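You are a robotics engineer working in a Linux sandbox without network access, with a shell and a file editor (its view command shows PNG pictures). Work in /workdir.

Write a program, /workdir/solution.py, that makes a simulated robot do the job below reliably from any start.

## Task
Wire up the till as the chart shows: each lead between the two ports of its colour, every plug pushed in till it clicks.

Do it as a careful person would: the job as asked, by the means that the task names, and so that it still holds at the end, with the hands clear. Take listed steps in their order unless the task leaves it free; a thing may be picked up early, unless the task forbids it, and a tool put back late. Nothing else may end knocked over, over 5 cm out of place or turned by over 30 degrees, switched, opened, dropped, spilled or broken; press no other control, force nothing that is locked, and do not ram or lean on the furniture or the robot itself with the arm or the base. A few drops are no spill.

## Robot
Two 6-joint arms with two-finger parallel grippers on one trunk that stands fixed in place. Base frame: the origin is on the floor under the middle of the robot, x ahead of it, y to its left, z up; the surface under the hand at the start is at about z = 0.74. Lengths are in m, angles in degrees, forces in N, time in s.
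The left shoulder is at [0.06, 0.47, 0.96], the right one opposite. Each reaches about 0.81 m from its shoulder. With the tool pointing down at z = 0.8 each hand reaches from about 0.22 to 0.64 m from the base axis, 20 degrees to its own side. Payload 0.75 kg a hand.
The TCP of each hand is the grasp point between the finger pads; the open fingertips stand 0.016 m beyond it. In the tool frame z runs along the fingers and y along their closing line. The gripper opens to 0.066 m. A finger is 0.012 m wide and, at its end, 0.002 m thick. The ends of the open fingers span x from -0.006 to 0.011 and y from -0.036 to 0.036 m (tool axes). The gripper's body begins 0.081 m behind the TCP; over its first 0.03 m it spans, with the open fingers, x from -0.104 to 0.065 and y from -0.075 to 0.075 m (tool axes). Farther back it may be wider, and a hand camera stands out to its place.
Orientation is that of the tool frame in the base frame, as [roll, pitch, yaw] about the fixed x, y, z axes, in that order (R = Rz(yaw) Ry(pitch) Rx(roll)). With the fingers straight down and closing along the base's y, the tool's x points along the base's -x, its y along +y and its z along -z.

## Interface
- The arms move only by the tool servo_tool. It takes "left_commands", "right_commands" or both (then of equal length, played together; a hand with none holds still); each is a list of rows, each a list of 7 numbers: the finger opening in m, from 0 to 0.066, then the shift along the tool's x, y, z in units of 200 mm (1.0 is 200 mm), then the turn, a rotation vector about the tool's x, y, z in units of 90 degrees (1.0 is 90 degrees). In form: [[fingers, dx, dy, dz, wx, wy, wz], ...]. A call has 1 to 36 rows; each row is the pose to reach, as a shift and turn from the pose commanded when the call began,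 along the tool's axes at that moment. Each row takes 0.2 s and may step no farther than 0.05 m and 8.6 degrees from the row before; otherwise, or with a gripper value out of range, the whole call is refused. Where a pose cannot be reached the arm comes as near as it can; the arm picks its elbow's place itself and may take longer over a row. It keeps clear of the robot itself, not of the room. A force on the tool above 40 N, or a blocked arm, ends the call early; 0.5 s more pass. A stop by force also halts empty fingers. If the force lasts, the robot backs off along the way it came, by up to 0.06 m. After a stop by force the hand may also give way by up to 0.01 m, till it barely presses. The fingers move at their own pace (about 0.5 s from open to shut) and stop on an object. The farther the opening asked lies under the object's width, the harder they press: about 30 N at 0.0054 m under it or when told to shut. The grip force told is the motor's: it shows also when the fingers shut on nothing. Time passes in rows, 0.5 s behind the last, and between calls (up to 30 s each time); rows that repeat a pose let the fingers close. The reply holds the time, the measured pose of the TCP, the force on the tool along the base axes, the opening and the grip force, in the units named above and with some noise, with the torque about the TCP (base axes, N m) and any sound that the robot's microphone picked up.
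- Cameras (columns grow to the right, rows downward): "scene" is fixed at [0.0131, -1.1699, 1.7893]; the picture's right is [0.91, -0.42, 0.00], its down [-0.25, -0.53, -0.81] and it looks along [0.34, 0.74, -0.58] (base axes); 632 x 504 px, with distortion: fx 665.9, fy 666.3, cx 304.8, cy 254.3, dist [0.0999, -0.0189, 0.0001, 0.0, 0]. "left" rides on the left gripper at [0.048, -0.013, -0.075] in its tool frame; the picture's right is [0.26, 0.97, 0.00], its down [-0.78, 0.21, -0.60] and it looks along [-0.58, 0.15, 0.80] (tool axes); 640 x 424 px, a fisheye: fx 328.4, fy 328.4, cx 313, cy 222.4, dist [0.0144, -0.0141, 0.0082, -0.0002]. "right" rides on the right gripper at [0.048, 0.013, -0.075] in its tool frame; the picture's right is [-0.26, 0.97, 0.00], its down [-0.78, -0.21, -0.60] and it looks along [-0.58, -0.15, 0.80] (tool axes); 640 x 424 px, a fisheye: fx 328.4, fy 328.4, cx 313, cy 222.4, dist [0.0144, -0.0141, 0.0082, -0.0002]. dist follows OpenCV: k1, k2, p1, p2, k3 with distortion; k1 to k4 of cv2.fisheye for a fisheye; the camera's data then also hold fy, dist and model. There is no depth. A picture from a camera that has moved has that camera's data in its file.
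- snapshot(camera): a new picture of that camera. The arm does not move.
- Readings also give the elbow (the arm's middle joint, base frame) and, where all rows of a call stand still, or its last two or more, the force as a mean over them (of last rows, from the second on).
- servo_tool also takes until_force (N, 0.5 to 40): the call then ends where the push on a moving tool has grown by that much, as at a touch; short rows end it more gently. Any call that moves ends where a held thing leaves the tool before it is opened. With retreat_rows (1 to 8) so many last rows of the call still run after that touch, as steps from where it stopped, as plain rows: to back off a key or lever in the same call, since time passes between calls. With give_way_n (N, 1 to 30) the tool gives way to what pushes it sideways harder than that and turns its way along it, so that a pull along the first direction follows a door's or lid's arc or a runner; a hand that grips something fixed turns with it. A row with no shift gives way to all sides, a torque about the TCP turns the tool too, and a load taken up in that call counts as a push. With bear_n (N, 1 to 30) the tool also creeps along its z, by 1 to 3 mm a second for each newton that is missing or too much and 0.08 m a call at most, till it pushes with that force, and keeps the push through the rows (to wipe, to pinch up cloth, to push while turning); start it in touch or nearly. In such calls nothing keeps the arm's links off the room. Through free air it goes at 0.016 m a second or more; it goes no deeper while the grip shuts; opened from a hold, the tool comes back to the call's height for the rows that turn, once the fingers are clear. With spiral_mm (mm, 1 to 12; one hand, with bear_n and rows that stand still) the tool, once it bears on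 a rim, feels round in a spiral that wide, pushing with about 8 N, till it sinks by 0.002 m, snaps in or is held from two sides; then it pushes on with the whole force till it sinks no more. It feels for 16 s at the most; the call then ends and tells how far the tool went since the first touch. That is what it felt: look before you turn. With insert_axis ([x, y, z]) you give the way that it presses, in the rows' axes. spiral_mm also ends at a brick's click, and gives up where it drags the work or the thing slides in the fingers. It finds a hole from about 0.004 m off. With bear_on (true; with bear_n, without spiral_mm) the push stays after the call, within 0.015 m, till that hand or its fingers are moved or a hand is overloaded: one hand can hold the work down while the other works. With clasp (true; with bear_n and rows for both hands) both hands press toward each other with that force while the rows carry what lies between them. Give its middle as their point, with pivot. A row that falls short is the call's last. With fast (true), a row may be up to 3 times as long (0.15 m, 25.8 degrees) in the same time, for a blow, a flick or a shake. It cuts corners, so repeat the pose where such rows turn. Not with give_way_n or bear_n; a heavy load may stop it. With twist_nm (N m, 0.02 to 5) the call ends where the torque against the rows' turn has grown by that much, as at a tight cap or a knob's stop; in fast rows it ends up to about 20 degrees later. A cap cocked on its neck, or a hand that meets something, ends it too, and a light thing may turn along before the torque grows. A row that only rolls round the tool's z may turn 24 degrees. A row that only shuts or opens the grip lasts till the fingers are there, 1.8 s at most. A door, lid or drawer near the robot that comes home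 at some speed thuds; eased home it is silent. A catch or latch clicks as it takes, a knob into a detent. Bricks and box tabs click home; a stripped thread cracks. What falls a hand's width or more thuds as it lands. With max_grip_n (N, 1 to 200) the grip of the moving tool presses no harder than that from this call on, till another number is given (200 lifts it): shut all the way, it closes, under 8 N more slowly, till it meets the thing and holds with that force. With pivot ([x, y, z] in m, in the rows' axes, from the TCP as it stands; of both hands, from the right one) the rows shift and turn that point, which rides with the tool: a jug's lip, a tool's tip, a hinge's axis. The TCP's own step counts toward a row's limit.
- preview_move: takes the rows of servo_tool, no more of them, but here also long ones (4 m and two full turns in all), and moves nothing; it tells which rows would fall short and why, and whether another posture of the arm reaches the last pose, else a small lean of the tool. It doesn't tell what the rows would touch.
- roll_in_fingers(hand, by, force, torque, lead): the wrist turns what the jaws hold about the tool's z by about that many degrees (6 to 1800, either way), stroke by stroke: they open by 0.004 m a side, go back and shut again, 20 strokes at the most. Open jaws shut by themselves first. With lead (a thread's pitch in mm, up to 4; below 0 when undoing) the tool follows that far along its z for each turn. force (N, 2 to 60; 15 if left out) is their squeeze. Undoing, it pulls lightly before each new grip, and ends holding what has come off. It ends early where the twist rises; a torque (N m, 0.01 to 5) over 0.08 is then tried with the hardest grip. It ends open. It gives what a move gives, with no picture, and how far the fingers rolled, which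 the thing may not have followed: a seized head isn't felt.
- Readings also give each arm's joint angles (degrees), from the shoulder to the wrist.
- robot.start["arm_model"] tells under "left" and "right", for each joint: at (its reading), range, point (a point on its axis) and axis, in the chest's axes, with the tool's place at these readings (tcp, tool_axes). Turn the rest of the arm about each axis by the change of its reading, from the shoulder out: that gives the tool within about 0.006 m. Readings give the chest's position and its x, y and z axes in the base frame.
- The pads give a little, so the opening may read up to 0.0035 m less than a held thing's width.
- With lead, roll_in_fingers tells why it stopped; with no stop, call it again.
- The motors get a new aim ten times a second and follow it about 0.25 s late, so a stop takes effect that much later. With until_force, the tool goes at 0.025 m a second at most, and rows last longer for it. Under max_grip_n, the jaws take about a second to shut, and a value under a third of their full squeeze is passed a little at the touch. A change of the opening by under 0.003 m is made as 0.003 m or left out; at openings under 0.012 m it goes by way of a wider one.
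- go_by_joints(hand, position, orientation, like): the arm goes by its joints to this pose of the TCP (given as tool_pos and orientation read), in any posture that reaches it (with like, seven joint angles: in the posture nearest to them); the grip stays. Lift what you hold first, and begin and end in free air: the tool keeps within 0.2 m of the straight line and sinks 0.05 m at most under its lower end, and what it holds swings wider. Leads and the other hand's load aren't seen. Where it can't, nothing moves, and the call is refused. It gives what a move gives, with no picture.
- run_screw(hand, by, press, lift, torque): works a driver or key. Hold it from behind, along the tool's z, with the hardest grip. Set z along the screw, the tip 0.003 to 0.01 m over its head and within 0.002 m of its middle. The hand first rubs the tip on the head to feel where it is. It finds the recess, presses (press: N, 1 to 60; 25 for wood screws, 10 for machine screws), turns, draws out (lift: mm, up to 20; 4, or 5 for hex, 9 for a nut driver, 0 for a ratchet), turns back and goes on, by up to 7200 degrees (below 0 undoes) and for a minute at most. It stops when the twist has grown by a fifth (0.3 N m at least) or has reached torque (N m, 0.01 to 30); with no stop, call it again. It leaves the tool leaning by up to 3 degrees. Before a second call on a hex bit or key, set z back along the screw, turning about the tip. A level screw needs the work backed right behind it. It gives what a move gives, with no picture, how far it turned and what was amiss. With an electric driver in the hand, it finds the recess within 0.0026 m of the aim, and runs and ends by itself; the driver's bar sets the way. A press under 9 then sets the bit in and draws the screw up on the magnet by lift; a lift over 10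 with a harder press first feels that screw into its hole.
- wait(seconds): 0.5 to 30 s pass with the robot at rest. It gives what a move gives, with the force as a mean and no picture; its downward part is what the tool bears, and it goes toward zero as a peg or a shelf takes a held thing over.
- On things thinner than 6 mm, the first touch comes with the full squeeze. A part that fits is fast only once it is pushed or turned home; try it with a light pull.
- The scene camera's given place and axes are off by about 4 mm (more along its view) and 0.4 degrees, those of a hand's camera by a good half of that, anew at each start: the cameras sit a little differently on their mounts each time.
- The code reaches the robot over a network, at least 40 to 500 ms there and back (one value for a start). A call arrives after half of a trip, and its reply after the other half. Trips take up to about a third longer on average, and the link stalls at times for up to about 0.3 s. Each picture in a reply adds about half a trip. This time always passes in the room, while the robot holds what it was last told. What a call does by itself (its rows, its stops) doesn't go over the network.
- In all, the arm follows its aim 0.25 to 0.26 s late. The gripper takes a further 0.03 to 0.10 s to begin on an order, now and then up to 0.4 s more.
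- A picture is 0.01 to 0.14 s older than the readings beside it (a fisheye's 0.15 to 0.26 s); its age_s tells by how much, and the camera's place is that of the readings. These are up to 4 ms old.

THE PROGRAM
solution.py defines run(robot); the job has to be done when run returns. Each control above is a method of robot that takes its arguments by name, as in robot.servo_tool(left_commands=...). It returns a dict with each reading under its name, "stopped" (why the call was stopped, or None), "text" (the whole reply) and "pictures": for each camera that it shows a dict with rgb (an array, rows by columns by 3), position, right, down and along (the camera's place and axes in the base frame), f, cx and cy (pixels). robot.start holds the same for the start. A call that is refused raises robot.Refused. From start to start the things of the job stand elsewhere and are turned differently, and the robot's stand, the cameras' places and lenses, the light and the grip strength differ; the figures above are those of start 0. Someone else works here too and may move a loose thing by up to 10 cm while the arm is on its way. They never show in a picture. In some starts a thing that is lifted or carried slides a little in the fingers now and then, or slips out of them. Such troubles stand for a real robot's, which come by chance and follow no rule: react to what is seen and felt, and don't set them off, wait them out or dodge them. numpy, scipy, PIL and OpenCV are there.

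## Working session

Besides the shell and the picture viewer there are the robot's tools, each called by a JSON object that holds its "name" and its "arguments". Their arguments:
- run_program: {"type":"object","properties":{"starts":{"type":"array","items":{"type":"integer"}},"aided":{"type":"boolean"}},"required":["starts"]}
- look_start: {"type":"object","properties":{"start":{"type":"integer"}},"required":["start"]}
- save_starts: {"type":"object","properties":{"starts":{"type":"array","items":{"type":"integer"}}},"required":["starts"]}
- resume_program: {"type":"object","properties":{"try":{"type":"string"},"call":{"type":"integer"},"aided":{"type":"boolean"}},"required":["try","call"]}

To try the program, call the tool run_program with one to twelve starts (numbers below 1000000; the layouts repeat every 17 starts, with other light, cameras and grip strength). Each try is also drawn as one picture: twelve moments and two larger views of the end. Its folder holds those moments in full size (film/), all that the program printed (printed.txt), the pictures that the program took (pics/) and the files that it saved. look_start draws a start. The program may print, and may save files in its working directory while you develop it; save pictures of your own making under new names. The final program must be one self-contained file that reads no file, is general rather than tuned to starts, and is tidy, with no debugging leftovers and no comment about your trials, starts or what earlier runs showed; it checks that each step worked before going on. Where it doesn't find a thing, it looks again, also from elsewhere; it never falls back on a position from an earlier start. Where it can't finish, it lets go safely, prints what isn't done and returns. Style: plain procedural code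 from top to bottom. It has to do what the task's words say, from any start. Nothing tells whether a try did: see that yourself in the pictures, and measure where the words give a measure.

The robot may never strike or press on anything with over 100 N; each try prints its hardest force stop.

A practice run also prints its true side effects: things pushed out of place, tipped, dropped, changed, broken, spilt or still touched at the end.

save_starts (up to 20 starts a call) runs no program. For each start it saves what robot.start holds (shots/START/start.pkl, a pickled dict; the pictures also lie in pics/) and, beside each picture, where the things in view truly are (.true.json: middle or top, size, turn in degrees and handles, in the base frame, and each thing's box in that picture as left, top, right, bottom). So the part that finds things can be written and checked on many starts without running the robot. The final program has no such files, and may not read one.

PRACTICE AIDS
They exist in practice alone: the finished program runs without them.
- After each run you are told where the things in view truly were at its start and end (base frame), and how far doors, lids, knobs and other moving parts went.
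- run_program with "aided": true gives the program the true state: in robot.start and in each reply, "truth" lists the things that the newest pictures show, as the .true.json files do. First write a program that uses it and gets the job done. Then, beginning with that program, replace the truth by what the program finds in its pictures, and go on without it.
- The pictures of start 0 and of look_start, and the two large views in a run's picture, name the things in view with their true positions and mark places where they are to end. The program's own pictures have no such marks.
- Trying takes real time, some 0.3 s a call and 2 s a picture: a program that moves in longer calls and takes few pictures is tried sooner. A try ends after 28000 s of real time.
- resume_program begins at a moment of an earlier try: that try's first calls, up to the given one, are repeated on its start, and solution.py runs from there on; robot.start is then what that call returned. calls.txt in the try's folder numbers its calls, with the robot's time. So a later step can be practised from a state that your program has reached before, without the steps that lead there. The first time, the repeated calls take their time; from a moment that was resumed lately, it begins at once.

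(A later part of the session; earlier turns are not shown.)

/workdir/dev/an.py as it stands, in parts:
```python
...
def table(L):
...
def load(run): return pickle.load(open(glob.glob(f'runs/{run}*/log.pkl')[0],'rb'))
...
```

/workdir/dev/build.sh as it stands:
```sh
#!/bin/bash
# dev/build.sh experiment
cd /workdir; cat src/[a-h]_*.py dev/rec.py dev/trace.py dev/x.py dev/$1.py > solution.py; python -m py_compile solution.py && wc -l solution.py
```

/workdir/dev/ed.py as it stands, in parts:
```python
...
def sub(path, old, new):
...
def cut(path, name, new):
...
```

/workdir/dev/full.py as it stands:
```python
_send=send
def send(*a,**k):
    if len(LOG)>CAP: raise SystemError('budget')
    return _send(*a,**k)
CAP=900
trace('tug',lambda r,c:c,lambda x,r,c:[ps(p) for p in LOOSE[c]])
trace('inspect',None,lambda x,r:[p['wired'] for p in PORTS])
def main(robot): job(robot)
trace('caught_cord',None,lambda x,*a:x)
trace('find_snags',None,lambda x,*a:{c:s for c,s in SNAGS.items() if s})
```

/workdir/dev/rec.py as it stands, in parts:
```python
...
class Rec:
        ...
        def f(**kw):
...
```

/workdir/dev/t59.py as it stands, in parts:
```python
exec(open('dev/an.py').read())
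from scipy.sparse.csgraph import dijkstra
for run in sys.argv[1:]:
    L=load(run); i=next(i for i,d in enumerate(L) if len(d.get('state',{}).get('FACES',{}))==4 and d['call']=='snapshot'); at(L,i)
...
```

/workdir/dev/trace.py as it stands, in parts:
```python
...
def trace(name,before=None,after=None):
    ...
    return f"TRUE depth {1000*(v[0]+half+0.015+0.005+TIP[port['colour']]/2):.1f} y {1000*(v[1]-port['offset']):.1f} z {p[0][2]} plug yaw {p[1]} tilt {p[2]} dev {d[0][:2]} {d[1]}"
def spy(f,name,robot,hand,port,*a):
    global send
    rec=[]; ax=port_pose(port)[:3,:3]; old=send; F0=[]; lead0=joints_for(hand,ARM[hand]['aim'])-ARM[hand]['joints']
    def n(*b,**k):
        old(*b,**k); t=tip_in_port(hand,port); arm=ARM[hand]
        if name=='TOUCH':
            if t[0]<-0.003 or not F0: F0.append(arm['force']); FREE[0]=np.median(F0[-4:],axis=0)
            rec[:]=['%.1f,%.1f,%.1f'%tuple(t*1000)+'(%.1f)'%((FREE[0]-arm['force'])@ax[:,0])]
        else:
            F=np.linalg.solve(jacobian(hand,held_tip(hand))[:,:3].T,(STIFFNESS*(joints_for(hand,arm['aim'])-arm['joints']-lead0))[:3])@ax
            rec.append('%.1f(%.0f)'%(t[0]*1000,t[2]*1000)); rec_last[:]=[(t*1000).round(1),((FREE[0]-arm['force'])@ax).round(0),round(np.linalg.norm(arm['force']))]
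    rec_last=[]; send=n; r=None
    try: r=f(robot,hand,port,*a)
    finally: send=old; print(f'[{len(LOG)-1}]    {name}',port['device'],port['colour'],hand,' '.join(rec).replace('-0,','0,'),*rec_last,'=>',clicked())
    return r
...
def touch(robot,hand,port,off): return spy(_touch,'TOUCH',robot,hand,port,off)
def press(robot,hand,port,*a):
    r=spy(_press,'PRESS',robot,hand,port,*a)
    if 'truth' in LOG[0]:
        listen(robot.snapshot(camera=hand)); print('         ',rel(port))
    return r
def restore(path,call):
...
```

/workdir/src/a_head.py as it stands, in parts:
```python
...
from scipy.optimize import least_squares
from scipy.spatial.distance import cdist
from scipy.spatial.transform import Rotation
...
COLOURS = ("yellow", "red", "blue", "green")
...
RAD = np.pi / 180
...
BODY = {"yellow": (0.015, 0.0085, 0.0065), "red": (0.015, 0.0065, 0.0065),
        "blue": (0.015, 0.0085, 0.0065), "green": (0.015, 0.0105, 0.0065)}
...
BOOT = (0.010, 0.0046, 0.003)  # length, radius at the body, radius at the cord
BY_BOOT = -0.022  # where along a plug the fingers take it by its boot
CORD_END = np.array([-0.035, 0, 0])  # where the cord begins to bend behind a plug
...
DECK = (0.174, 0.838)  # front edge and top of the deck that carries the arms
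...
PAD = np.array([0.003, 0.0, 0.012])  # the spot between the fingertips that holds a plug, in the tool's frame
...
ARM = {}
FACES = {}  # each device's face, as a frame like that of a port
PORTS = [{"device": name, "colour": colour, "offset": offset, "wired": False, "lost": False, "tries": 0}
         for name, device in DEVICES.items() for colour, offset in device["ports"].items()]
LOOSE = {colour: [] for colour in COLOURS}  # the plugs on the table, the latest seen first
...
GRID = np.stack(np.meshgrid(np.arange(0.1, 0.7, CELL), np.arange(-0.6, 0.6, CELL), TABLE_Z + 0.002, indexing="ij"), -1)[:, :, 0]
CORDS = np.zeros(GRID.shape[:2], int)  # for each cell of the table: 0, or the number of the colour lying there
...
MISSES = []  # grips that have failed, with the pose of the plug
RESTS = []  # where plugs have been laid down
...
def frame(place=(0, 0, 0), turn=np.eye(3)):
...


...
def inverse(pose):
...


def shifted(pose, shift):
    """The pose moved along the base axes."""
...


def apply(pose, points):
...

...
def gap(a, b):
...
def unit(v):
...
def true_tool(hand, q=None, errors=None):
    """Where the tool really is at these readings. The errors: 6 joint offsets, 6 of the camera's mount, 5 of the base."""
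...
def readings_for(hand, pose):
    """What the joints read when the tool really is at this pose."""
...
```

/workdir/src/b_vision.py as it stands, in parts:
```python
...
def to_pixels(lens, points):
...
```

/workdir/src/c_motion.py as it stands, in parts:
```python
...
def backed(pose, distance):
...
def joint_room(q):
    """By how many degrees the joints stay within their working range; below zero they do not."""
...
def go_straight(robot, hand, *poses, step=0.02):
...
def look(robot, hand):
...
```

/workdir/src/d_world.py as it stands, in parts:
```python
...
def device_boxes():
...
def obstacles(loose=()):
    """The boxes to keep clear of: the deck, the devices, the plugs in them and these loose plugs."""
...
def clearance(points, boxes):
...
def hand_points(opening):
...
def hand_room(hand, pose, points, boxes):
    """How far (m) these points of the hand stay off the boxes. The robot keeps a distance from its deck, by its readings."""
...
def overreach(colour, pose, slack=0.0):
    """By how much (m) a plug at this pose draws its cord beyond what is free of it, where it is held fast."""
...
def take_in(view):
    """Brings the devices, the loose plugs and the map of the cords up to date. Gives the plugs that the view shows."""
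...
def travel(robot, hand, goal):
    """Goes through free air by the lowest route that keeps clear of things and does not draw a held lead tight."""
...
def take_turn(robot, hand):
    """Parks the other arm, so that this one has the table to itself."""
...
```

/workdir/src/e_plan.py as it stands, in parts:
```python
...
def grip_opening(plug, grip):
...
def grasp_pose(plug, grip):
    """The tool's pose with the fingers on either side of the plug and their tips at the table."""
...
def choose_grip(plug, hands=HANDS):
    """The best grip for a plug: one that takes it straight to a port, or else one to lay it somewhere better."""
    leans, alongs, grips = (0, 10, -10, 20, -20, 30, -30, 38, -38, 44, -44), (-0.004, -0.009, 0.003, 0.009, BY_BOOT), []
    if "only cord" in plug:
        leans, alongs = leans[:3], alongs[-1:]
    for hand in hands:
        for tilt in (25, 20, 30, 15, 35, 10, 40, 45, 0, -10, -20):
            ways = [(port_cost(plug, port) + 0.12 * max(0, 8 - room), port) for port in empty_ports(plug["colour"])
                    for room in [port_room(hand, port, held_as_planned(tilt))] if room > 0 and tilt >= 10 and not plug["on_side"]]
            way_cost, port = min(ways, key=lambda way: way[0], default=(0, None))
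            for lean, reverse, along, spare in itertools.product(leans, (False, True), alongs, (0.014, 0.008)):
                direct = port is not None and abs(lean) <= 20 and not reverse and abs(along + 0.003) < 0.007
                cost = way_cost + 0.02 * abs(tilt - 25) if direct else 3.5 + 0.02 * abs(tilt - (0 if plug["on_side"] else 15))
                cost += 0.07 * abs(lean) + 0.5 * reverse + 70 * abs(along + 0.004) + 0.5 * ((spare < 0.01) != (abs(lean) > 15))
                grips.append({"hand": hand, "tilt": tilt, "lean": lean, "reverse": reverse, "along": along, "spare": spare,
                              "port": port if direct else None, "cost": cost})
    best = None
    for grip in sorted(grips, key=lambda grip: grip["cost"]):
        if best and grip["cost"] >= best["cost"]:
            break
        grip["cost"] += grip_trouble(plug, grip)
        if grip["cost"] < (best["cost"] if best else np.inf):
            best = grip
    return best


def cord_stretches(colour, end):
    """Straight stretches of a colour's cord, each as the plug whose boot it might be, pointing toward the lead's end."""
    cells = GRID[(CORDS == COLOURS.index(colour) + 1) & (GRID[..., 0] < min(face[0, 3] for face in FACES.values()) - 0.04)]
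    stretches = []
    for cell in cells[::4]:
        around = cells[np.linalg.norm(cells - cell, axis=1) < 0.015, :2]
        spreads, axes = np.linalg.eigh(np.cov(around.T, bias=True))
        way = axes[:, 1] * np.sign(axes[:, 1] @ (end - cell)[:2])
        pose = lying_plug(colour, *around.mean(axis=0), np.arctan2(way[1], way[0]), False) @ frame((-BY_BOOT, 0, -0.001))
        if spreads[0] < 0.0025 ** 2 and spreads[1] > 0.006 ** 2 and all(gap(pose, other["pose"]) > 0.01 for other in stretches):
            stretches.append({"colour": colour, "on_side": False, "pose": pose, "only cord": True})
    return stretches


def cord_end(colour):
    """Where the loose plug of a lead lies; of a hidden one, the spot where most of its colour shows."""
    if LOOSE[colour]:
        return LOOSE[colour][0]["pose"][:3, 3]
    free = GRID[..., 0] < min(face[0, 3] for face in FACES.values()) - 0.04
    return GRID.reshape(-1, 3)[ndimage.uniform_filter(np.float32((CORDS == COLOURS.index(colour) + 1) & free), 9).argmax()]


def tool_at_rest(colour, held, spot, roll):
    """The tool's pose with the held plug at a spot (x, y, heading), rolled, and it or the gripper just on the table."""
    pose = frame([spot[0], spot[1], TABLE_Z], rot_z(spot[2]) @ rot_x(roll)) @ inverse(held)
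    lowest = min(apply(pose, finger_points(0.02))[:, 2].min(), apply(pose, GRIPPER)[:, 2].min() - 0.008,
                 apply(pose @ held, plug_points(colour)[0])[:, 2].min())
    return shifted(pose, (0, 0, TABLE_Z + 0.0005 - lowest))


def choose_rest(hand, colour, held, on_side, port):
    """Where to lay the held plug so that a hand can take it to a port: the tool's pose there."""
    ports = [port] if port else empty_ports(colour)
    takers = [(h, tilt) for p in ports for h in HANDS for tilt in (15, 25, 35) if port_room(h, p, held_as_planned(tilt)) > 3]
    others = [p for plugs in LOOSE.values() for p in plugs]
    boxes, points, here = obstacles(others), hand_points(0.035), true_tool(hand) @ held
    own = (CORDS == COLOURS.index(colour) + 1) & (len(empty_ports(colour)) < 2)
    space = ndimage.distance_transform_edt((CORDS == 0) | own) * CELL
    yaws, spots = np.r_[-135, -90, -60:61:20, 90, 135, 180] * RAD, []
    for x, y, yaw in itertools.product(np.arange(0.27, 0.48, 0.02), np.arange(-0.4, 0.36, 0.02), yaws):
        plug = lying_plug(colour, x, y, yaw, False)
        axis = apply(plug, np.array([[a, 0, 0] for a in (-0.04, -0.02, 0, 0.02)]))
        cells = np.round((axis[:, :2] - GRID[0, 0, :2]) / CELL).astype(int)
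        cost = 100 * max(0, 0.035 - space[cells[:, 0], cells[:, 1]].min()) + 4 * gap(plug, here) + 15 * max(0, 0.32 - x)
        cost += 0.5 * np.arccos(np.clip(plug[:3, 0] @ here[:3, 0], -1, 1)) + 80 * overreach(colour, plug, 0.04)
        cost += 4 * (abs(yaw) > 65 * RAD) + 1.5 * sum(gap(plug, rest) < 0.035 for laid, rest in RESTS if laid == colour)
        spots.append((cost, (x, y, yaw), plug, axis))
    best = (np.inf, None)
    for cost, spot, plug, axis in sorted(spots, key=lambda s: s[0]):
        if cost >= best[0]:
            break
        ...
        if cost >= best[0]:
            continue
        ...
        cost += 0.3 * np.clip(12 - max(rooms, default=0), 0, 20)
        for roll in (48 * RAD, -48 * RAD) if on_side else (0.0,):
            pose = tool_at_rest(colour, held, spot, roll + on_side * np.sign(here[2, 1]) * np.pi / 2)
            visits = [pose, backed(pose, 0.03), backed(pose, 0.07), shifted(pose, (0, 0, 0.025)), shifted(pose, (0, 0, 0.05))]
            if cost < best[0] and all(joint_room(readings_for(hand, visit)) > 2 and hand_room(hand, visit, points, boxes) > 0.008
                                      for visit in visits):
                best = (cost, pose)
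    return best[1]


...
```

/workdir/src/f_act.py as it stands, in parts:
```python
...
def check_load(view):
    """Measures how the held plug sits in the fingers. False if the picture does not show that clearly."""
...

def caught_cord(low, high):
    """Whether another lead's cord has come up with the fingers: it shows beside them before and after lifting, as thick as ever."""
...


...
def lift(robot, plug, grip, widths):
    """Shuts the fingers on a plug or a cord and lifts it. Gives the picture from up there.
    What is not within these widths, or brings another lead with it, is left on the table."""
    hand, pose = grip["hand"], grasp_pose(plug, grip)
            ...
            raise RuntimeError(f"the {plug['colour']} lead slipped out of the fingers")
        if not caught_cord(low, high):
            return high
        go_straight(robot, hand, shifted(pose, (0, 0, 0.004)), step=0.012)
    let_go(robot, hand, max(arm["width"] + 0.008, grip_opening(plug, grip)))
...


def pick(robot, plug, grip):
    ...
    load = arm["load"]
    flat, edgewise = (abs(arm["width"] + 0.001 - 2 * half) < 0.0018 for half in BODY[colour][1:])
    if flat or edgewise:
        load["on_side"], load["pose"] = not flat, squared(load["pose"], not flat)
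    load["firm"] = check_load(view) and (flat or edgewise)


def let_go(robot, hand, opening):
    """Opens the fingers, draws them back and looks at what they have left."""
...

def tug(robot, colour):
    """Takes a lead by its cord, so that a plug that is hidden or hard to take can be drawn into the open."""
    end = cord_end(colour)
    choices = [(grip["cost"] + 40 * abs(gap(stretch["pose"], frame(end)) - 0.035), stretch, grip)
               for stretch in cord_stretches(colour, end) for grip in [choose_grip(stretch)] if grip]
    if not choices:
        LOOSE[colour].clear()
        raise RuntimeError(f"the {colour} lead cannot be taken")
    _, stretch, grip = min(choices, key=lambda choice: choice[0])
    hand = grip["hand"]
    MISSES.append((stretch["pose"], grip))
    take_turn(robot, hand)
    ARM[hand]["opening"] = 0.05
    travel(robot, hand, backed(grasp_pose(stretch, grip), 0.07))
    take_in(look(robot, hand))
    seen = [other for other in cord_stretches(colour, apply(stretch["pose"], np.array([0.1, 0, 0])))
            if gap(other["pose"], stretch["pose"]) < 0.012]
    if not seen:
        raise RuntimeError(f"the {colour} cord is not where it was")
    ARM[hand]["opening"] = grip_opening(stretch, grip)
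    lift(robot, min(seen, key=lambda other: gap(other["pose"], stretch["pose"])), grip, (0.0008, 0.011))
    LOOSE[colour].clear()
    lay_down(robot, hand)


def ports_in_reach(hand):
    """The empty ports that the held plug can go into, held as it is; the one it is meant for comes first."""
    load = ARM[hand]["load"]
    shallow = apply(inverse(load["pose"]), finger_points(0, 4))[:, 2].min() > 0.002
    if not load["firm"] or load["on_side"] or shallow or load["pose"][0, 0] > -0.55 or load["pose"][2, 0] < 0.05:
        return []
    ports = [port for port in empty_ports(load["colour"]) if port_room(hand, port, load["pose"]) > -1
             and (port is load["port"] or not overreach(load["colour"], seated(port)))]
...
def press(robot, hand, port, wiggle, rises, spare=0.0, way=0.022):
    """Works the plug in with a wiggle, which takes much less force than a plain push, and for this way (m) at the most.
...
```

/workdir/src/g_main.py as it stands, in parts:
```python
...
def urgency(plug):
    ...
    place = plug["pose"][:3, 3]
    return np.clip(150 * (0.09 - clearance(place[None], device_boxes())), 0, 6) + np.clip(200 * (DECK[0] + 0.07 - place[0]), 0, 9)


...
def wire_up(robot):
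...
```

```bash
cd /workdir && cp -r src src_bak_064 && cat dev/ed.py && python - <<'EOF'
exec(open('/workdir/dev/ed.py').read())
# --- caught cord
cut('f_act.py','caught_cord','''def near_cords(mask):
    """The middle lines of what is as thick in a picture as a cord at the fingertips."""
    thick = ndimage.distance_transform_edt(mask)
    return (thick > 5.5) & (thick > ndimage.maximum_filter(thick, 3) - 0.6) & (ndimage.maximum_filter(thick, 25) < 11)


def caught_cord(low, high):
    """Whether another lead's cord has come up with the fingers: it shows beside them before and after lifting, as thick as ever."""
    hand = high["hand"]
    tips = to_pixels(high["lens"], apply(inverse(high["camera"]) @ true_tool(hand, high["joints"]), PAD))
    near = cv2.circle(np.zeros(high["wood"].shape, np.uint8), np.int32(tips).tolist(), 75, 1, -1) > 0
    return any(np.sum(near & near_cords(mask) & ndimage.binary_dilation(near_cords(low["mask"][colour]), iterations=12)) > 3
               for colour, mask in high["mask"].items() if colour != ARM[hand]["load"]["colour"])


def by_body(hand):
    """Whether the fingers' opening fits the held plug's body lying flat, and whether it fits it on edge."""
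    arm = ARM[hand]
    return [abs(arm["width"] + 0.001 - 2 * half) < 0.0018 for half in BODY[arm["load"]["colour"]][1:]]
''')
sub('f_act.py','''    """Shuts the fingers on a plug or a cord and lifts it. Gives the picture from up there.
    What is not within these widths, or brings another lead with it, is left on the table."""''','''    """Shuts the fingers on a plug or a cord and lifts it. Gives the picture from up there.
    What is not within these widths, or may have another lead pinched in with it, is left on the table."""''')
sub('f_act.py','''        if not caught_cord(low, high):
            return high
''','''        arm["load"]["tangled"] = caught_cord(low, high)
        if not arm["load"]["tangled"] or grip["along"] != BY_BOOT and any(by_body(hand)):
            return high
''')
sub('f_act.py','''    flat, edgewise = (abs(arm["width"] + 0.001 - 2 * half) < 0.0018 for half in BODY[colour][1:])
''','''    flat, edgewise = by_body(hand)
''')
sub('f_act.py','''    load["firm"] = check_load(view) and (flat or edgewise)
''','''    load["firm"] = check_load(view) and (flat or edgewise) and not load["tangled"]
''')
# --- on-side roll
sub('e_plan.py','''        for roll in (48 * RAD, -48 * RAD) if on_side else (0.0,):
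            pose''','''        for roll, more in rolls:
            pose''')
sub('e_plan.py','''            if cost < best[0] and all(joint_room(readings_for(hand, visit)) > 2 and hand_room(hand, visit, points, boxes) > 0.008
                                      for visit in visits):
                best = (cost, pose)''','''            if cost + more < best[0] and all(has_room(hand, visit, points, boxes) for visit in visits):
                best = (cost + more, pose)''')
sub('e_plan.py','''    best = (np.inf, None)
    for cost, spot, plug, axis in sorted''','''    over = 48 * RAD * (-1) ** sum(laid == colour for laid, _ in RESTS)
    rolls, best = [(over, 0), (-over, 3)] if on_side else [(0, 0)], (np.inf, None)
    for cost, spot, plug, axis in sorted''')
sub('e_plan.py','''    """Where to lay the held plug so that a hand can take it to a port: the tool's pose there."""''','''    """Where to lay the held plug so that a hand can take it to a port: the tool's pose there.
    A plug on edge is tipped over, by turns to one side and to the other."""''')
sub('e_plan.py','''def tool_at_rest(''','''def has_room(hand, pose, points, boxes):
    return joint_room(readings_for(hand, pose)) > 2 and hand_room(hand, pose, points, boxes) > 0.008


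def choose_pull(hand, colour, pose, end, along):
    """The shift that takes a cord, gripped at this pose and so far along from its end, to where its plug trails into the open."""
    boxes, points, best = obstacles(), hand_points(0.02), (np.inf, np.zeros(3))
    for shift in np.array([*itertools.product(np.arange(-0.14, 0.15, 0.02), np.arange(-0.14, 0.15, 0.02), [0])]):
        spot = apply(pose, PAD) + shift
        drawn = max(0, np.linalg.norm(spot - end) - along)
        plug = end + drawn * unit(spot - end)
        cost = max(0, 0.06 - drawn) + max(0, 0.29 - plug[0]) + max(0, 0.09 - clearance(plug[None], device_boxes()))
        cost += 0.05 * np.linalg.norm(shift) + overreach(colour, frame(spot - CORD_END), along)
        visits = [shifted(pose, shift), shifted(pose, shift + [0, 0, 0.055]), shifted(pose, shift / 2 + [0, 0, 0.055])]
        if cost < best[0] and all(has_room(hand, visit, points, boxes) for visit in visits):
            best = (cost, shift)
    return best[1]


def tool_at_rest(''')
# --- deck, tug
sub('e_plan.py','(0, 10, -10, 20, -20, 30, -30, 38, -38, 44, -44)','(0, 10, -10, 20, -20, 30, -30)')
sub('g_main.py','np.clip(200 * (DECK[0] + 0.07 - place[0]), 0, 9)','np.clip(300 * (DECK[0] + 0.076 - place[0]), 0, 14)')
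sub('e_plan.py','''def cord_stretches(colour, end):''','''def cord_cells(colour):
    """The cells of the table before the devices on which this colour lies."""
    return (CORDS == COLOURS.index(colour) + 1) & (GRID[..., 0] < min(face[0, 3] for face in FACES.values()) - 0.04)


def cord_stretches(colour, end):''')
sub('e_plan.py','''    cells = GRID[(CORDS == COLOURS.index(colour) + 1) & (GRID[..., 0] < min(face[0, 3] for face in FACES.values()) - 0.04)]
    stretches = []
''','''    cells, stretches = GRID[cord_cells(colour)], []
''')
cut('e_plan.py','cord_end','''def cord_end(colour):
    """Where a cord meets its loose plug. A hidden plug is taken to be where much of its colour shows, or by the deck."""
    if LOOSE[colour]:
        return apply(LOOSE[colour][0]["pose"], np.array([-BODY[colour][0] - BOOT[0], 0, 0]))
    cells = cord_cells(colour)
    likely = cells * (ndimage.uniform_filter(np.float32(cells), 9) + 6 * np.clip(DECK[0] + 0.05 - GRID[..., 0], 0, 0.06))
    return GRID.reshape(-1, 3)[likely.argmax()]


def along_cord(colour, end, stretches):
    """How far these stretches lie from the end of a lead, along its cord; a gap in the cord counts for more than its length."""
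    spots = [apply(stretch["pose"], np.array([BY_BOOT, 0, 0])) for stretch in stretches]
    points = np.vstack([end, *spots, GRID[cord_cells(colour)]])[:, :2]
    steps = cdist(points, points)
    return dijkstra(steps * (1 + (steps / 0.02) ** 2), indices=0)[1:1 + len(spots)]
''')
sub('a_head.py','from scipy.spatial.distance','from scipy.sparse.csgraph import dijkstra\nfrom scipy.spatial.distance')
cut('f_act.py','tug','''def tug(robot, colour):
    """Takes a lead by its cord near the loose end, and draws a plug that is hidden or hard to take into the open."""
    end = cord_end(colour)
    stretches = cord_stretches(colour, end)
    choices = [(grip["cost"] + 30 * abs(along - 0.04), along, stretch, grip)
               for stretch, along in zip(stretches, along_cord(colour, end, stretches)) if along < 0.25
               for grip in [choose_grip(stretch)] if grip]
    if not choices:
        LOOSE[colour].clear()
        raise RuntimeError(f"the {colour} lead cannot be taken")
    _, along, stretch, grip = min(choices, key=lambda choice: choice[0])
    hand = grip["hand"]
    MISSES.append((stretch["pose"], grip))
    take_turn(robot, hand)
    ARM[hand]["opening"] = 0.05
    travel(robot, hand, backed(grasp_pose(stretch, grip), 0.07))
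    take_in(look(robot, hand))
    seen = [other for other in cord_stretches(colour, apply(stretch["pose"], np.array([0.1, 0, 0])))
            if gap(other["pose"], stretch["pose"]) < 0.012]
    if not seen:
        raise RuntimeError(f"the {colour} cord is not where it was")
    stretch = min(seen, key=lambda other: gap(other["pose"], stretch["pose"]))
    pose = grasp_pose(stretch, grip)
    goal = shifted(pose, choose_pull(hand, colour, pose, end, along))
    ARM[hand]["opening"] = grip_opening(stretch, grip)
    lift(robot, stretch, grip, (0.0008, 0.011))
    LOOSE[colour].clear()
    try:
        go_straight(robot, hand, shifted(goal, (0, 0, 0.055)), shifted(goal, (0, 0, 0.008)), step=0.012)
    finally:
        let_go(robot, hand, 0.03)
''')
s=open('dev/trace.py').read()
s=s.replace("def spy(f,name,robot,hand,port,*a):","def spy(f,name,robot,hand,port,*a,**kk):").replace("try: r=f(robot,hand,port,*a)","try: r=f(robot,hand,port,*a,**kk)")
s=s.replace("def press(robot,hand,port,*a):\n    r=spy(_press,'PRESS',robot,hand,port,*a)","def press(robot,hand,port,*a,**k):\n    r=spy(_press,'PRESS',robot,hand,port,*a,**k)")
open('dev/trace.py','w').write(s)
EOF
echo "trace('choose_pull',None,lambda x,h,c,p,e,a:f'{x} end {e} along {a:.3f} from {pp(p)}')" >> dev/full.py
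dev/build.sh full; cat dev/an.py; ls runs | tail -30
```

```text
import re
def sub(path, old, new):
    path='/workdir/src/'+path; s=open(path).read(); assert s.count(old)==1,(path,old,s.count(old)); open(path,'w').write(s.replace(old,new))
def cut(path, name, new):
    path='/workdir/src/'+path; s=open(path).read(); m=re.search(r'^def '+name+r'\(.*?(?=^def |^# ----|\Z)',s,re.S|re.M); assert m,name
    open(path,'w').write(s[:m.start()]+(new.strip('\n')+'\n\n\n' if new else '')+s[m.end():])
1777 solution.py
exec(open('dev/lib.py').read())
def jac(hand,q):
    T=pose_for(hand,q); J=np.zeros((6,6))
    for j in range(6):
        U=pose_for(hand,q+np.eye(6)[j]*1e-5)
        J[:3,j]=(U[:3,3]-T[:3,3])/1e-5; J[3:,j]=Rotation.from_matrix(U[:3,:3]@T[:3,:3].T).as_rotvec()/1e-5
    return J
def table(L):
    ARM.update(L[1]['state']['ARM']); R=[]
    cmd={h:read_pose(L[0],h) for h in HANDS}; last={h:joints_for(h,cmd[h]) for h in HANDS}
    for i,d in enumerate(L):
        if d['call']!='servo_tool': continue
        for h in HANDS:
            if h+'_commands' not in d['kw']: continue
            row=np.array(d['kw'][h+'_commands'][-1]); T=read_pose(d,h); q=joints_for(h,T)
            mine=d['state']['ARM'][h]['aim']@twist_frame(np.r_[row[1:4]*0.2,row[4:]*np.pi/2])
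            cmd[h]=T if 'measured one' in d['text'] else cmd[h]@twist_frame(np.r_[row[1:4]*0.2,row[4:]*np.pi/2])
            W=np.r_[d.get(h+'_mean force',d[h+'_ft_force']),d[h+'_ft_torque']]
            R.append(dict(i=i,h=h,q=q,mv=q-last[h],dq=joints_for(h,mine)-q,dq2=joints_for(h,cmd[h])-q,tau=-jac(h,q).T@W,W=W,n=len(d['kw'][h+'_commands']),T=T)); last[h]=q
    return R
def jw(hand,q):
    f=lambda q: backed(pose_for(hand,q),ARM[hand]['tool'])[:3,3]
    return np.array([(f(q+np.eye(6)[j]*1e-5)-f(q))/1e-5 for j in range(3)]).T
def load(run): return pickle.load(open(glob.glob(f'runs/{run}*/log.pkl')[0],'rb'))
def setstate(S):
    ARM.update(S['ARM']); FACES.clear(); FACES.update(S['FACES']); LOOSE.update(S['LOOSE']); SNAGS.update(S.get('SNAGS',{})); RESTS[:]=S.get('RESTS',[]); MISSES[:]=S['MISSES']; PORTS[:]=S['PORTS']; [p.setdefault('lost',False) for p in PORTS]
def getview(L,i):
    setstate(L[i]['state']); (h,p),=L[i]['pictures'].items(); p=dict(p); p['rgb']=cv2.imdecode(p['png'],1); return make_view(h,p),p['rgb']
def overlay(v,rgb,c,plugs=(),ports=(),box=(60,300,150,470),k=2,edges=True):
    im=cv2.resize(np.ascontiguousarray(np.uint8(np.clip(255*(rgb[box[0]:box[1],box[2]:box[3],::-1]/255.)**0.7,0,255))),None,fx=k,fy=k,interpolation=cv2.INTER_CUBIC)
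    def px(P): return np.int32(((to_pixels(v['lens'],P)-[box[2],box[0]]+0.5)*k-0.5)*8)
    C=inverse(v['camera'])
    if edges:
        for p in px(v['edges'][c][0]): cv2.circle(im,tuple(int(x) for x in p),4,(255,255,255),-1,cv2.LINE_AA,3)
    for T in plugs:
        for part in plug_points(c): cv2.polylines(im,[cv2.convexHull(px(apply(C@T,part)))],True,(255,0,255),1,cv2.LINE_AA,3)
    for T in ports:
        for a,b in (PLATE[:2],HOLE[c][:2]):
            cv2.polylines(im,[px(apply(C@T,np.array([[0,a*s,b*t] for s,t in((1,1),(1,-1),(-1,-1),(-1,1))])))],True,(0,255,255),1,cv2.LINE_AA,3)
    return im
def pp(T): return f"{(T[:3,3]*1000).round(1)} {Rotation.from_matrix(T[:3,:3]).as_euler('xyz',degrees=True).round(1)}"
def gs(g): return None if g is None else f"{g['hand']} t{g['tilt']} l{g['lean']} {'REV ' if g['reverse'] else ''}a{g['along']*1000:.0f} s{g['spare']*1000:.0f} -> {g['port'] and g['port']['device']} {g['cost']:.1f}"
def ps(p): return f"{p['colour']}{' SIDE' if p['on_side'] else ''} {pp(p['pose'])}"
def at(L,i):
    setstate(L[i]['state']); CORDS[:]=[d['cords'] for d in L[:i+3] if 'cords' in d][-1]
044_start4
044_start5
045_start10
045_start11
045_start12
045_start13
045_start14
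045_start15
045_start16
045_start2
045_start7
045_start9
046_start16
047_start16
048_start16
049_start16
050_start16
051_start16
052_start16
053_start13
054_start3
055_start13
056_start16
057_start13
058_start16
059_start13
060_start13
061_start13
062_start13
063_start13
```

```bash
cd /workdir && cat dev/lib.py | head -30; grep -nE "pick |tug|lay_down|Trying|plug_in|search" runs/045_start2/printed.txt | cut -c1-220 | head -90
```

```text
import pickle, time, json, glob, sys
for _f in sorted(glob.glob('/workdir/src/[a-h]_*.py')): exec(compile(open(_f).read(),_f,'exec'))
np.set_printoptions(precision=4,suppress=True,linewidth=200)
def draw(view,rgb,plugs=(),ports=()):
    im=np.ascontiguousarray(rgb[:,:,::-1])
    for p in plugs:
        loc=inverse(view['camera'])@p['pose']
        for part in plug_points(p['colour']):
            cv2.polylines(im,[cv2.convexHull(np.int32(to_pixels(view['lens'],apply(loc,part))*8))],True,(255,255,0) if p.get('on_side') else (255,0,255),1,cv2.LINE_AA,3)
    for T in ports:
        P=np.array([[0,a*PLATE[0],b*PLATE[1]] for a,b in((1,1),(1,-1),(-1,-1),(-1,1))])
        cv2.polylines(im,[np.int32(to_pixels(view['lens'],apply(inverse(view['camera'])@T,P))*8)],True,(255,255,255),1,cv2.LINE_AA,3)
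    return im
def sheet(ims,name='out/a.png',c=3):
    ims=list(ims)
    while len(ims)%c: ims.append(ims[0]*0)
    cv2.imwrite(name,np.vstack([np.hstack(ims[i:i+c]) for i in range(0,len(ims),c)]))
15:[26] t=56.7 pick yellow [374.8 -28.2 748.8] [ -1.9  -0.8 -66.8] left t25 l10 a-4 s14 -> cash drawer 0.7
20:[36]    pick -> [ 0.3  0.4 13.2] tilt 24.7 side False firm True w 0.016
21:[36] t=101.6 plug_in left cash drawer yellow room 21
30:[66]    plug_in -> True
31:[66] t=175.6 pick blue [ 203.1 -171.   746.6] [ -0.1  -0.3 131.2] right t35 l10 a-9 s8 -> printer 1.9
36:[77]    pick -> [-3.8  1.  14.6] tilt 30.2 side False firm True w 0.0161
37:[77] t=195.4 plug_in right printer blue room 8
46:[106]    plug_in -> True
47:[106] t=279.2 search yellow
48:[109] t=291.3 pick green [ 388.  -167.6  744.8] [-1.2 -2.8 53.8] right t15 l-10 a-4 s14 -> scale 0.9
53:[120]    pick -> [ 0.8  0.6 12.2] tilt 14.2 side False firm True w 0.0199
54:[120] t=313.4 plug_in right scale green room 7
63:[145]    plug_in -> True
64:[145] t=366.9 pick red [216.4 107.8 746.2] [  -0.4   -0.5 -125.5] left t25 l-10 a-4 s14 -> printer 0.7
65:Trying again: the red plug is not where it was.
66:[148] t=375.8 pick red [185.2 119.3 750.5] [ -1.    1.2 -85. ] left t10 l-44 a-4 s8 -> None 6.7
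70:Trying again: the left arm was held up.
71:[160] t=394.7 search yellow
72:[164] t=404.8 pick green [ 337.1 -126.2  746.4] [ 3.   3.6 49. ] right t15 l0 a3 s14 -> till 0.7
73:Trying again: the green plug is not where it was.
74:[167] t=419.0 pick green [ 315.1 -159.8  746.7] [-1.8  6.  33. ] right t10 l0 a-4 s14 -> till 0.3
79:[177]    pick -> [-1.4  0.6 11.4] tilt 8.9 side False firm True w 0.0198
80:[177] t=434.6 plug_in right till green room 23
89:[203]    plug_in -> True
90:[203] t=489.0 pick red [183.4 119.1 748.8] [ -0.9   1.  -84.5] left t15 l38 REV a-4 s8 -> None 7.5
94:Trying again: the left arm was held up.
95:[215] t=515.7 pick red [183.  115.7 748.8] [ -0.2  -0.3 -83.9] left t0 l-38 a3 s8 -> None 7.8
99:Trying again: the left arm was held up.
100:[225] t=538.5 pick red [181.8 118.  749.1] [ -0.4   1.4 -86.1] left t15 l-44 a3 s8 -> None 8.2
103:Trying again: the fingers did not shut on the red lead alone.
104:[236] t=556.5 search yellow
105:[240] t=567.0 pick yellow [318.5  17.1 746.6] [  2.4   1.8 -61.4] left t20 l10 a9 s14 -> None 5.2
109:Trying again: the fingers did not shut on the yellow lead alone.
110:[256] t=589.0 search blue
111:[258] t=593.3 pick yellow [322.7  16.7 748.1] [ -2.2  -0.4 -59.1] left t20 l10 a-4 s14 -> printer 1.3
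116:[269]    pick -> [ 7.   0.6 14.5] tilt 17.5 side False firm True w 0.016
117:[269] t=609.2 lay_down [ 7.   0.6 14.5] tilt 17.5 side False firm True w 0.016
118:[276]    lay_down -> ['yellow [351.1  85.4 747.9] [ -0.9   0.9 -38.6]', 'red [176.9 117.6 748.9] [ -0.6   1.  -89.6]', 'blue SIDE [335.6 -65.7 749.7] [ 76.8  -0.2 -16. ]']
119:[276] t=619.9 pick yellow [351.1  85.4 747.9] [ -0.9   0.9 -38.6] left t20 l0 a-4 s14 -> printer 0.1
124:[288]    pick -> [-0.3  0.2 13. ] tilt 21.3 side False firm True w 0.0158
125:[288] t=635.2 plug_in left printer yellow room 21
134:[316]    plug_in -> True
135:[316] t=692.8 pick blue SIDE [335.6 -65.7 749.7] [ 76.8  -0.2 -16. ] right t0 l0 a9 s14 -> None 4.4
140:[328]    pick -> [-0.1  0.7  7.3] tilt 1.4 side True firm True w 0.0118
141:[328] t=716.5 lay_down [-0.1  0.7  7.3] tilt 1.4 side True firm True w 0.0118
142:[335]    lay_down -> ['red [176.9 117.6 748.9] [ -0.6   1.  -89.6]', 'blue SIDE [342.8 -91.9 747.3] [ 90.9  -1.9 -36.4]']
143:[335] t=729.8 pick blue SIDE [342.8 -91.9 747.3] [ 90.9  -1.9 -36.4] right t0 l0 a-4 s14 -> None 3.5
148:[345]    pick -> [-1.1  0.8  6.8] tilt -1.0 side True firm True w 0.0118
149:[345] t=745.5 lay_down [-1.1  0.8  6.8] tilt -1.0 side True firm True w 0.0118
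150:[352]    lay_down -> ['red [176.9 117.6 748.9] [ -0.6   1.  -89.6]', 'blue SIDE [311.9 -33.6 748.1] [86.6 -0.4 -8. ]']
151:[352] t=760.2 pick blue SIDE [311.9 -33.6 748.1] [86.6 -0.4 -8. ] left t0 l0 a-4 s14 -> None 3.5
156:[364]    pick -> [-0.9 -0.1  8.3] tilt 1.6 side True firm True w 0.0118
157:[364] t=783.1 lay_down [-0.9 -0.1  8.3] tilt 1.6 side True firm True w 0.0118
158:[371]    lay_down -> ['red [245.9 105.7 749.4] [ -0.3   1.  -84.1]', 'red [176.9 117.6 748.9] [ -0.6   1.  -89.6]', 'blue SIDE [284.8 -93.6 748.4] [ 89.9  -0.1 -44.6]']
159:[371] t=796.6 pick red [245.9 105.7 749.4] [ -0.3   1.  -84.1] left t10 l-10 a-4 s14 -> printer 1.2
164:[381]    pick -> [-1.7  0.  12.1] tilt 10.5 side False firm True w 0.012
165:[381] t=811.3 plug_in left printer red room 26
174:[407]    plug_in -> True
175:[407] t=862.3 pick blue SIDE [284.8 -93.6 748.4] [ 89.9  -0.1 -44.6] right t0 l0 a-4 s14 -> None 3.5
176:Trying again: the blue plug is not where it was.
177:[410] t=873.2 pick blue SIDE [277.6 -63.  748.7] [ 90.   -1.5 -52.2] right t0 l0 a-4 s14 -> None 3.5
182:[421]    pick -> [-1.8  0.8  7.2] tilt 0.6 side True firm True w 0.0118
183:[421] t=885.2 lay_down [-1.8  0.8  7.2] tilt 0.6 side True firm True w 0.0118
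184:[428]    lay_down -> ['red [182.1 109.3 749.8] [ -0.3   2.5 -93.9]', 'blue SIDE [ 269.5 -131.2  748.4] [ 90.1  -0.3 -55. ]']
185:[428] t=897.5 pick blue SIDE [ 269.5 -131.2  748.4] [ 90.1  -0.3 -55. ] right t0 l0 a-4 s14 -> None 3.5
190:[438]    pick -> [-1.6  0.7  7.4] tilt 0.1 side True firm True w 0.0118
191:[438] t=911.1 lay_down [-1.6  0.7  7.4] tilt 0.1 side True firm True w 0.0118
192:[445]    lay_down -> ['red [182.1 109.3 749.8] [ -0.3   2.5 -93.9]', 'blue SIDE [309.5   6.3 748.1] [87.6  0.7  3. ]']
193:[445] t=926.5 pick blue SIDE [309.5   6.3 748.1] [87.6  0.7  3. ] right t0 l0 a-4 s14 -> None 3.5
198:[455]    pick -> [-1.8  0.8  7.1] tilt 1.5 side True firm True w 0.0118
199:[455] t=941.4 lay_down [-1.8  0.8  7.1] tilt 1.5 side True firm True w 0.0118
200:[464]    lay_down -> ['red [182.1 109.3 749.8] [ -0.3   2.5 -93.9]', 'blue SIDE [ 332.6 -114.1  748.3] [ 93.   -0.2 -31.5]']
201:[464] t=955.6 pick blue SIDE [ 332.6 -114.1  748.3] [ 93.   -0.2 -31.5] right t0 l0 a-4 s14 -> None 4.0
206:[474]    pick -> [-1.7  0.9  7. ] tilt 1.1 side True firm True w 0.012
207:[474] t=971.1 lay_down [-1.7  0.9  7. ] tilt 1.1 side True firm True w 0.012
208:[481]    lay_down -> ['red [182.1 109.3 749.8] [ -0.3   2.5 -93.9]']
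209:[481] t=985.4 tug red
210:Trying again: the red cord is not where it was.
211:[484] t=998.6 pick red [179.9  64.3 747.2] [  0.1   0.6 -87.8] left t15 l-44 a-4 s8 -> None 6.8
214:Trying again: the fingers did not shut on the red lead alone.
215:[496] t=1017.7 pick red [177.2  66.1 749.1] [  0.6   1.9 -91.5] left t10 l-44 a-9 s8 -> None 8.2
219:Trying again: the left arm was held up.
220:[506] t=1035.0 pick red [176.1  65.2 748.2] [ -0.4   1.4 -90.7] left t-10 l44 REV a-4 s8 -> None 8.4
222:Trying again: the left hand cannot take the red plug well.
223:[509] t=1047.7 tug red
225:[517] t=1072.0 lay_down [-20.   -0.   12.4] tilt -0.1 side False firm False w 0.0009
226:[526]    lay_down -> []
227:[526]    tug -> []
228:Trying again: the red lead had to be moved first.
229:[526] t=1086.6 search blue
```

```bash
cd /workdir && cat > dev/e29.py <<'EOF'
exec(open('/workdir/dev/full.py').read())
def main(robot):
    restore('/workdir/runs/045_start2',428)
    wire_up(robot); print([p['wired'] for p in PORTS])
EOF
dev/build.sh e29; sed -n 425,432p runs/045_start2/calls.txt | cut -c1-150
```

```text
1770 solution.py
425 893.9 s servo_tool
426 895.7 s servo_tool
427 897.5 s servo_tool
428 897.6 s snapshot
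429 901.8 s servo_tool
430 901.9 s snapshot
431 904.1 s servo_tool
432 904.2 s snapshot
```

{"name": "resume_program", "arguments": {"try": "045_start2", "call": 428, "aided": true}}

```text
start 2: the program ran to its end; ended at 2140 s after 639 calls; force stops 1, the hardest at 50 N; side effects: till blue lead b is still touched; picture: runs/064_start2/film.png
truly, at the start (base frame, m): yellow lead middle [0.303, 0.096, 0.743]; yellow plug middle [0.338, -0.047, 0.746], turned -157.0 degrees; yellow plug middle [0.382, -0.028, 0.746], turned -157.0 degrees; red lead middle [0.325, 0.211, 0.744]; red plug middle [0.223, 0.107, 0.747], turned 145.0 degrees; red plug middle [0.263, 0.079, 0.748], turned 142.0 degrees; blue lead middle [0.324, -0.272, 0.745]; blue plug middle [0.211, -0.171, 0.747], turned 42.0 degrees; blue plug middle [0.248, -0.16, 0.749], turned 156.0 degrees; green lead middle [0.28, -0.256, 0.743]; green plug middle [0.346, -0.127, 0.746], turned -37.0 degrees; green plug middle [0.393, -0.163, 0.746], turned -39.0 degrees; till computer middle [0.54, -0.14, 0.868], turned -90.0 degrees; receipt printer middle [0.512, 0.083, 0.807], turned -95.0 degrees; cash drawer middle [0.544, 0.341, 0.785], turned -79.0 degrees; counter scale middle [0.503, -0.384, 0.788], turned -92.0 degrees
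truly, at the end (base frame, m): yellow lead middle [0.274, 0.158, 0.756]; yellow plug middle [0.416, 0.138, 0.785], turned -90.0 degrees; yellow plug middle [0.408, 0.226, 0.785], turned -76.0 degrees; red lead middle [0.289, 0.187, 0.755]; red plug middle [0.178, 0.082, 0.746], turned 154.0 degrees; red plug middle [0.412, 0.089, 0.785], turned -94.0 degrees; blue lead middle [0.267, 0.092, 0.771]; blue plug middle [0.409, 0.04, 0.784], turned -97.0 degrees; blue plug middle [0.274, -0.035, 0.803], turned -100.0 degrees; green lead middle [0.27, -0.246, 0.758]; green plug middle [0.424, -0.209, 0.784], turned -91.0 degrees; green plug middle [0.389, -0.325, 0.784], turned -93.0 degrees; receipt printer middle [0.517, 0.083, 0.807], turned -93.0 degrees; till computer middle [0.54, -0.14, 0.868], turned -90.0 degrees; cash drawer middle [0.544, 0.341, 0.785], turned -79.0 degrees; counter scale middle [0.503, -0.384, 0.788], turned -92.0 degrees
0.3 0.7 6.5] tilt -1.6 side True firm False w 0.0118
[584]    pick -> [0.3 0.7 6.5] tilt -1.6 side True firm True w 0.0118
[584] t=2047.9 lay_down [0.3 0.7 6.5] tilt -1.6 side True firm True w 0.0118
[591]    lay_down -> ['red [174.4  81.3 748.9] [   0.5   -0.2 -117.1]', 'blue SIDE [311.4   8.9 748.2] [87.8  0.8 15.6]']
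[591] t=2062.4 pick blue SIDE [311.4   8.9 748.2] [87.8  0.8 15.6] right t0 l0 a-4 s14 -> None 3.5
[593]    sight -> blue SIDE [310.5  10.8 748.3] [89.5 -0.8 15.3] rim 0.086 [([0.409, 0.04, 0.784], -97.0, 92), ([0.316, 0.012, 0.748], 126.0, 90)]
[595]    sight -> blue SIDE [310.4  10.6 748.1] [87.8 -0.8 14.9] rim 0.085 [([0.409, 0.04, 0.784], -97.0, 92), ([0.316, 0.012, 0.748], 126.0, 90)]
[601]    caught_cord -> False
[601]    check_load -> True [-0.2  0.8  7.1] tilt 1.5 side True firm False w 0.0118
[601]    pick -> [-0.2  0.8  7.1] tilt 1.5 side True firm True w 0.0118
[601] t=2077.4 lay_down [-0.2  0.8  7.1] tilt 1.5 side True firm True w 0.0118
[610]    lay_down -> ['red [174.4  81.3 748.9] [   0.5   -0.2 -117.1]', 'blue SIDE [378.7 -64.6 747.7] [85.5 -0.7  7.5]']
[610] t=2092.4 pick blue SIDE [378.7 -64.6 747.7] [85.5 -0.7  7.5] right t0 l0 a-4 s14 -> None 3.5
[612]    sight -> blue SIDE [377.7 -63.9 749. ] [88.9 -0.4  8.3] rim 0.085 [([0.409, 0.04, 0.784], -97.0, 92), ([0.384, -0.063, 0.749], 98.0, 90)]
[614]    sight -> blue SIDE [378.  -64.5 749.2] [84.3 -0.7  7.5] rim 0.085 [([0.409, 0.04, 0.784], -97.0, 92), ([0.384, -0.063, 0.749], 98.0, 90)]
[620]    caught_cord -> False
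[620]    check_load -> True [-0.7  0.6  7.2] tilt -0.1 side True firm False w 0.012
[620]    pick -> [-0.7  0.6  7.2] tilt -0.1 side True firm True w 0.012
[620] t=2107.3 lay_down [-0.7  0.6  7.2] tilt -0.1 side True firm True w 0.012
[629]    lay_down -> ['red [174.4  81.3 748.9] [   0.5   -0.2 -117.1]', 'blue [267.  -39.5 748.1] [ 4.2 -2.1 -6.2]']
[629] t=2123.6 pick blue [267.  -39.5 748.1] [ 4.2 -2.1 -6.2] right t10 l0 a3 s14 -> till 1.1
[631]    sight -> blue SIDE [267.3 -39.  748.1] [88.9  0.2 -4.7] rim 0.080 [([0.409, 0.04, 0.784], -97.0, 92), ([0.273, -0.038, 0.749], 86.0, 90)]
[633]    sight -> blue SIDE [267.1 -39.1 749. ] [86.9  0.5 -5. ] rim 0.081 [([0.409, 0.04, 0.784], -97.0, 92), ([0.273, -0.038, 0.749], 86.0, 90)]
[639]    caught_cord -> False
[639]    check_load -> True [-0.4  0.8  6.8] tilt 2.6 side True firm False w 0.012
[639]    pick -> [-0.4  0.8  6.8] tilt 2.6 side True firm True w 0.012
[True, True, True, True, False, False, True, True]
```

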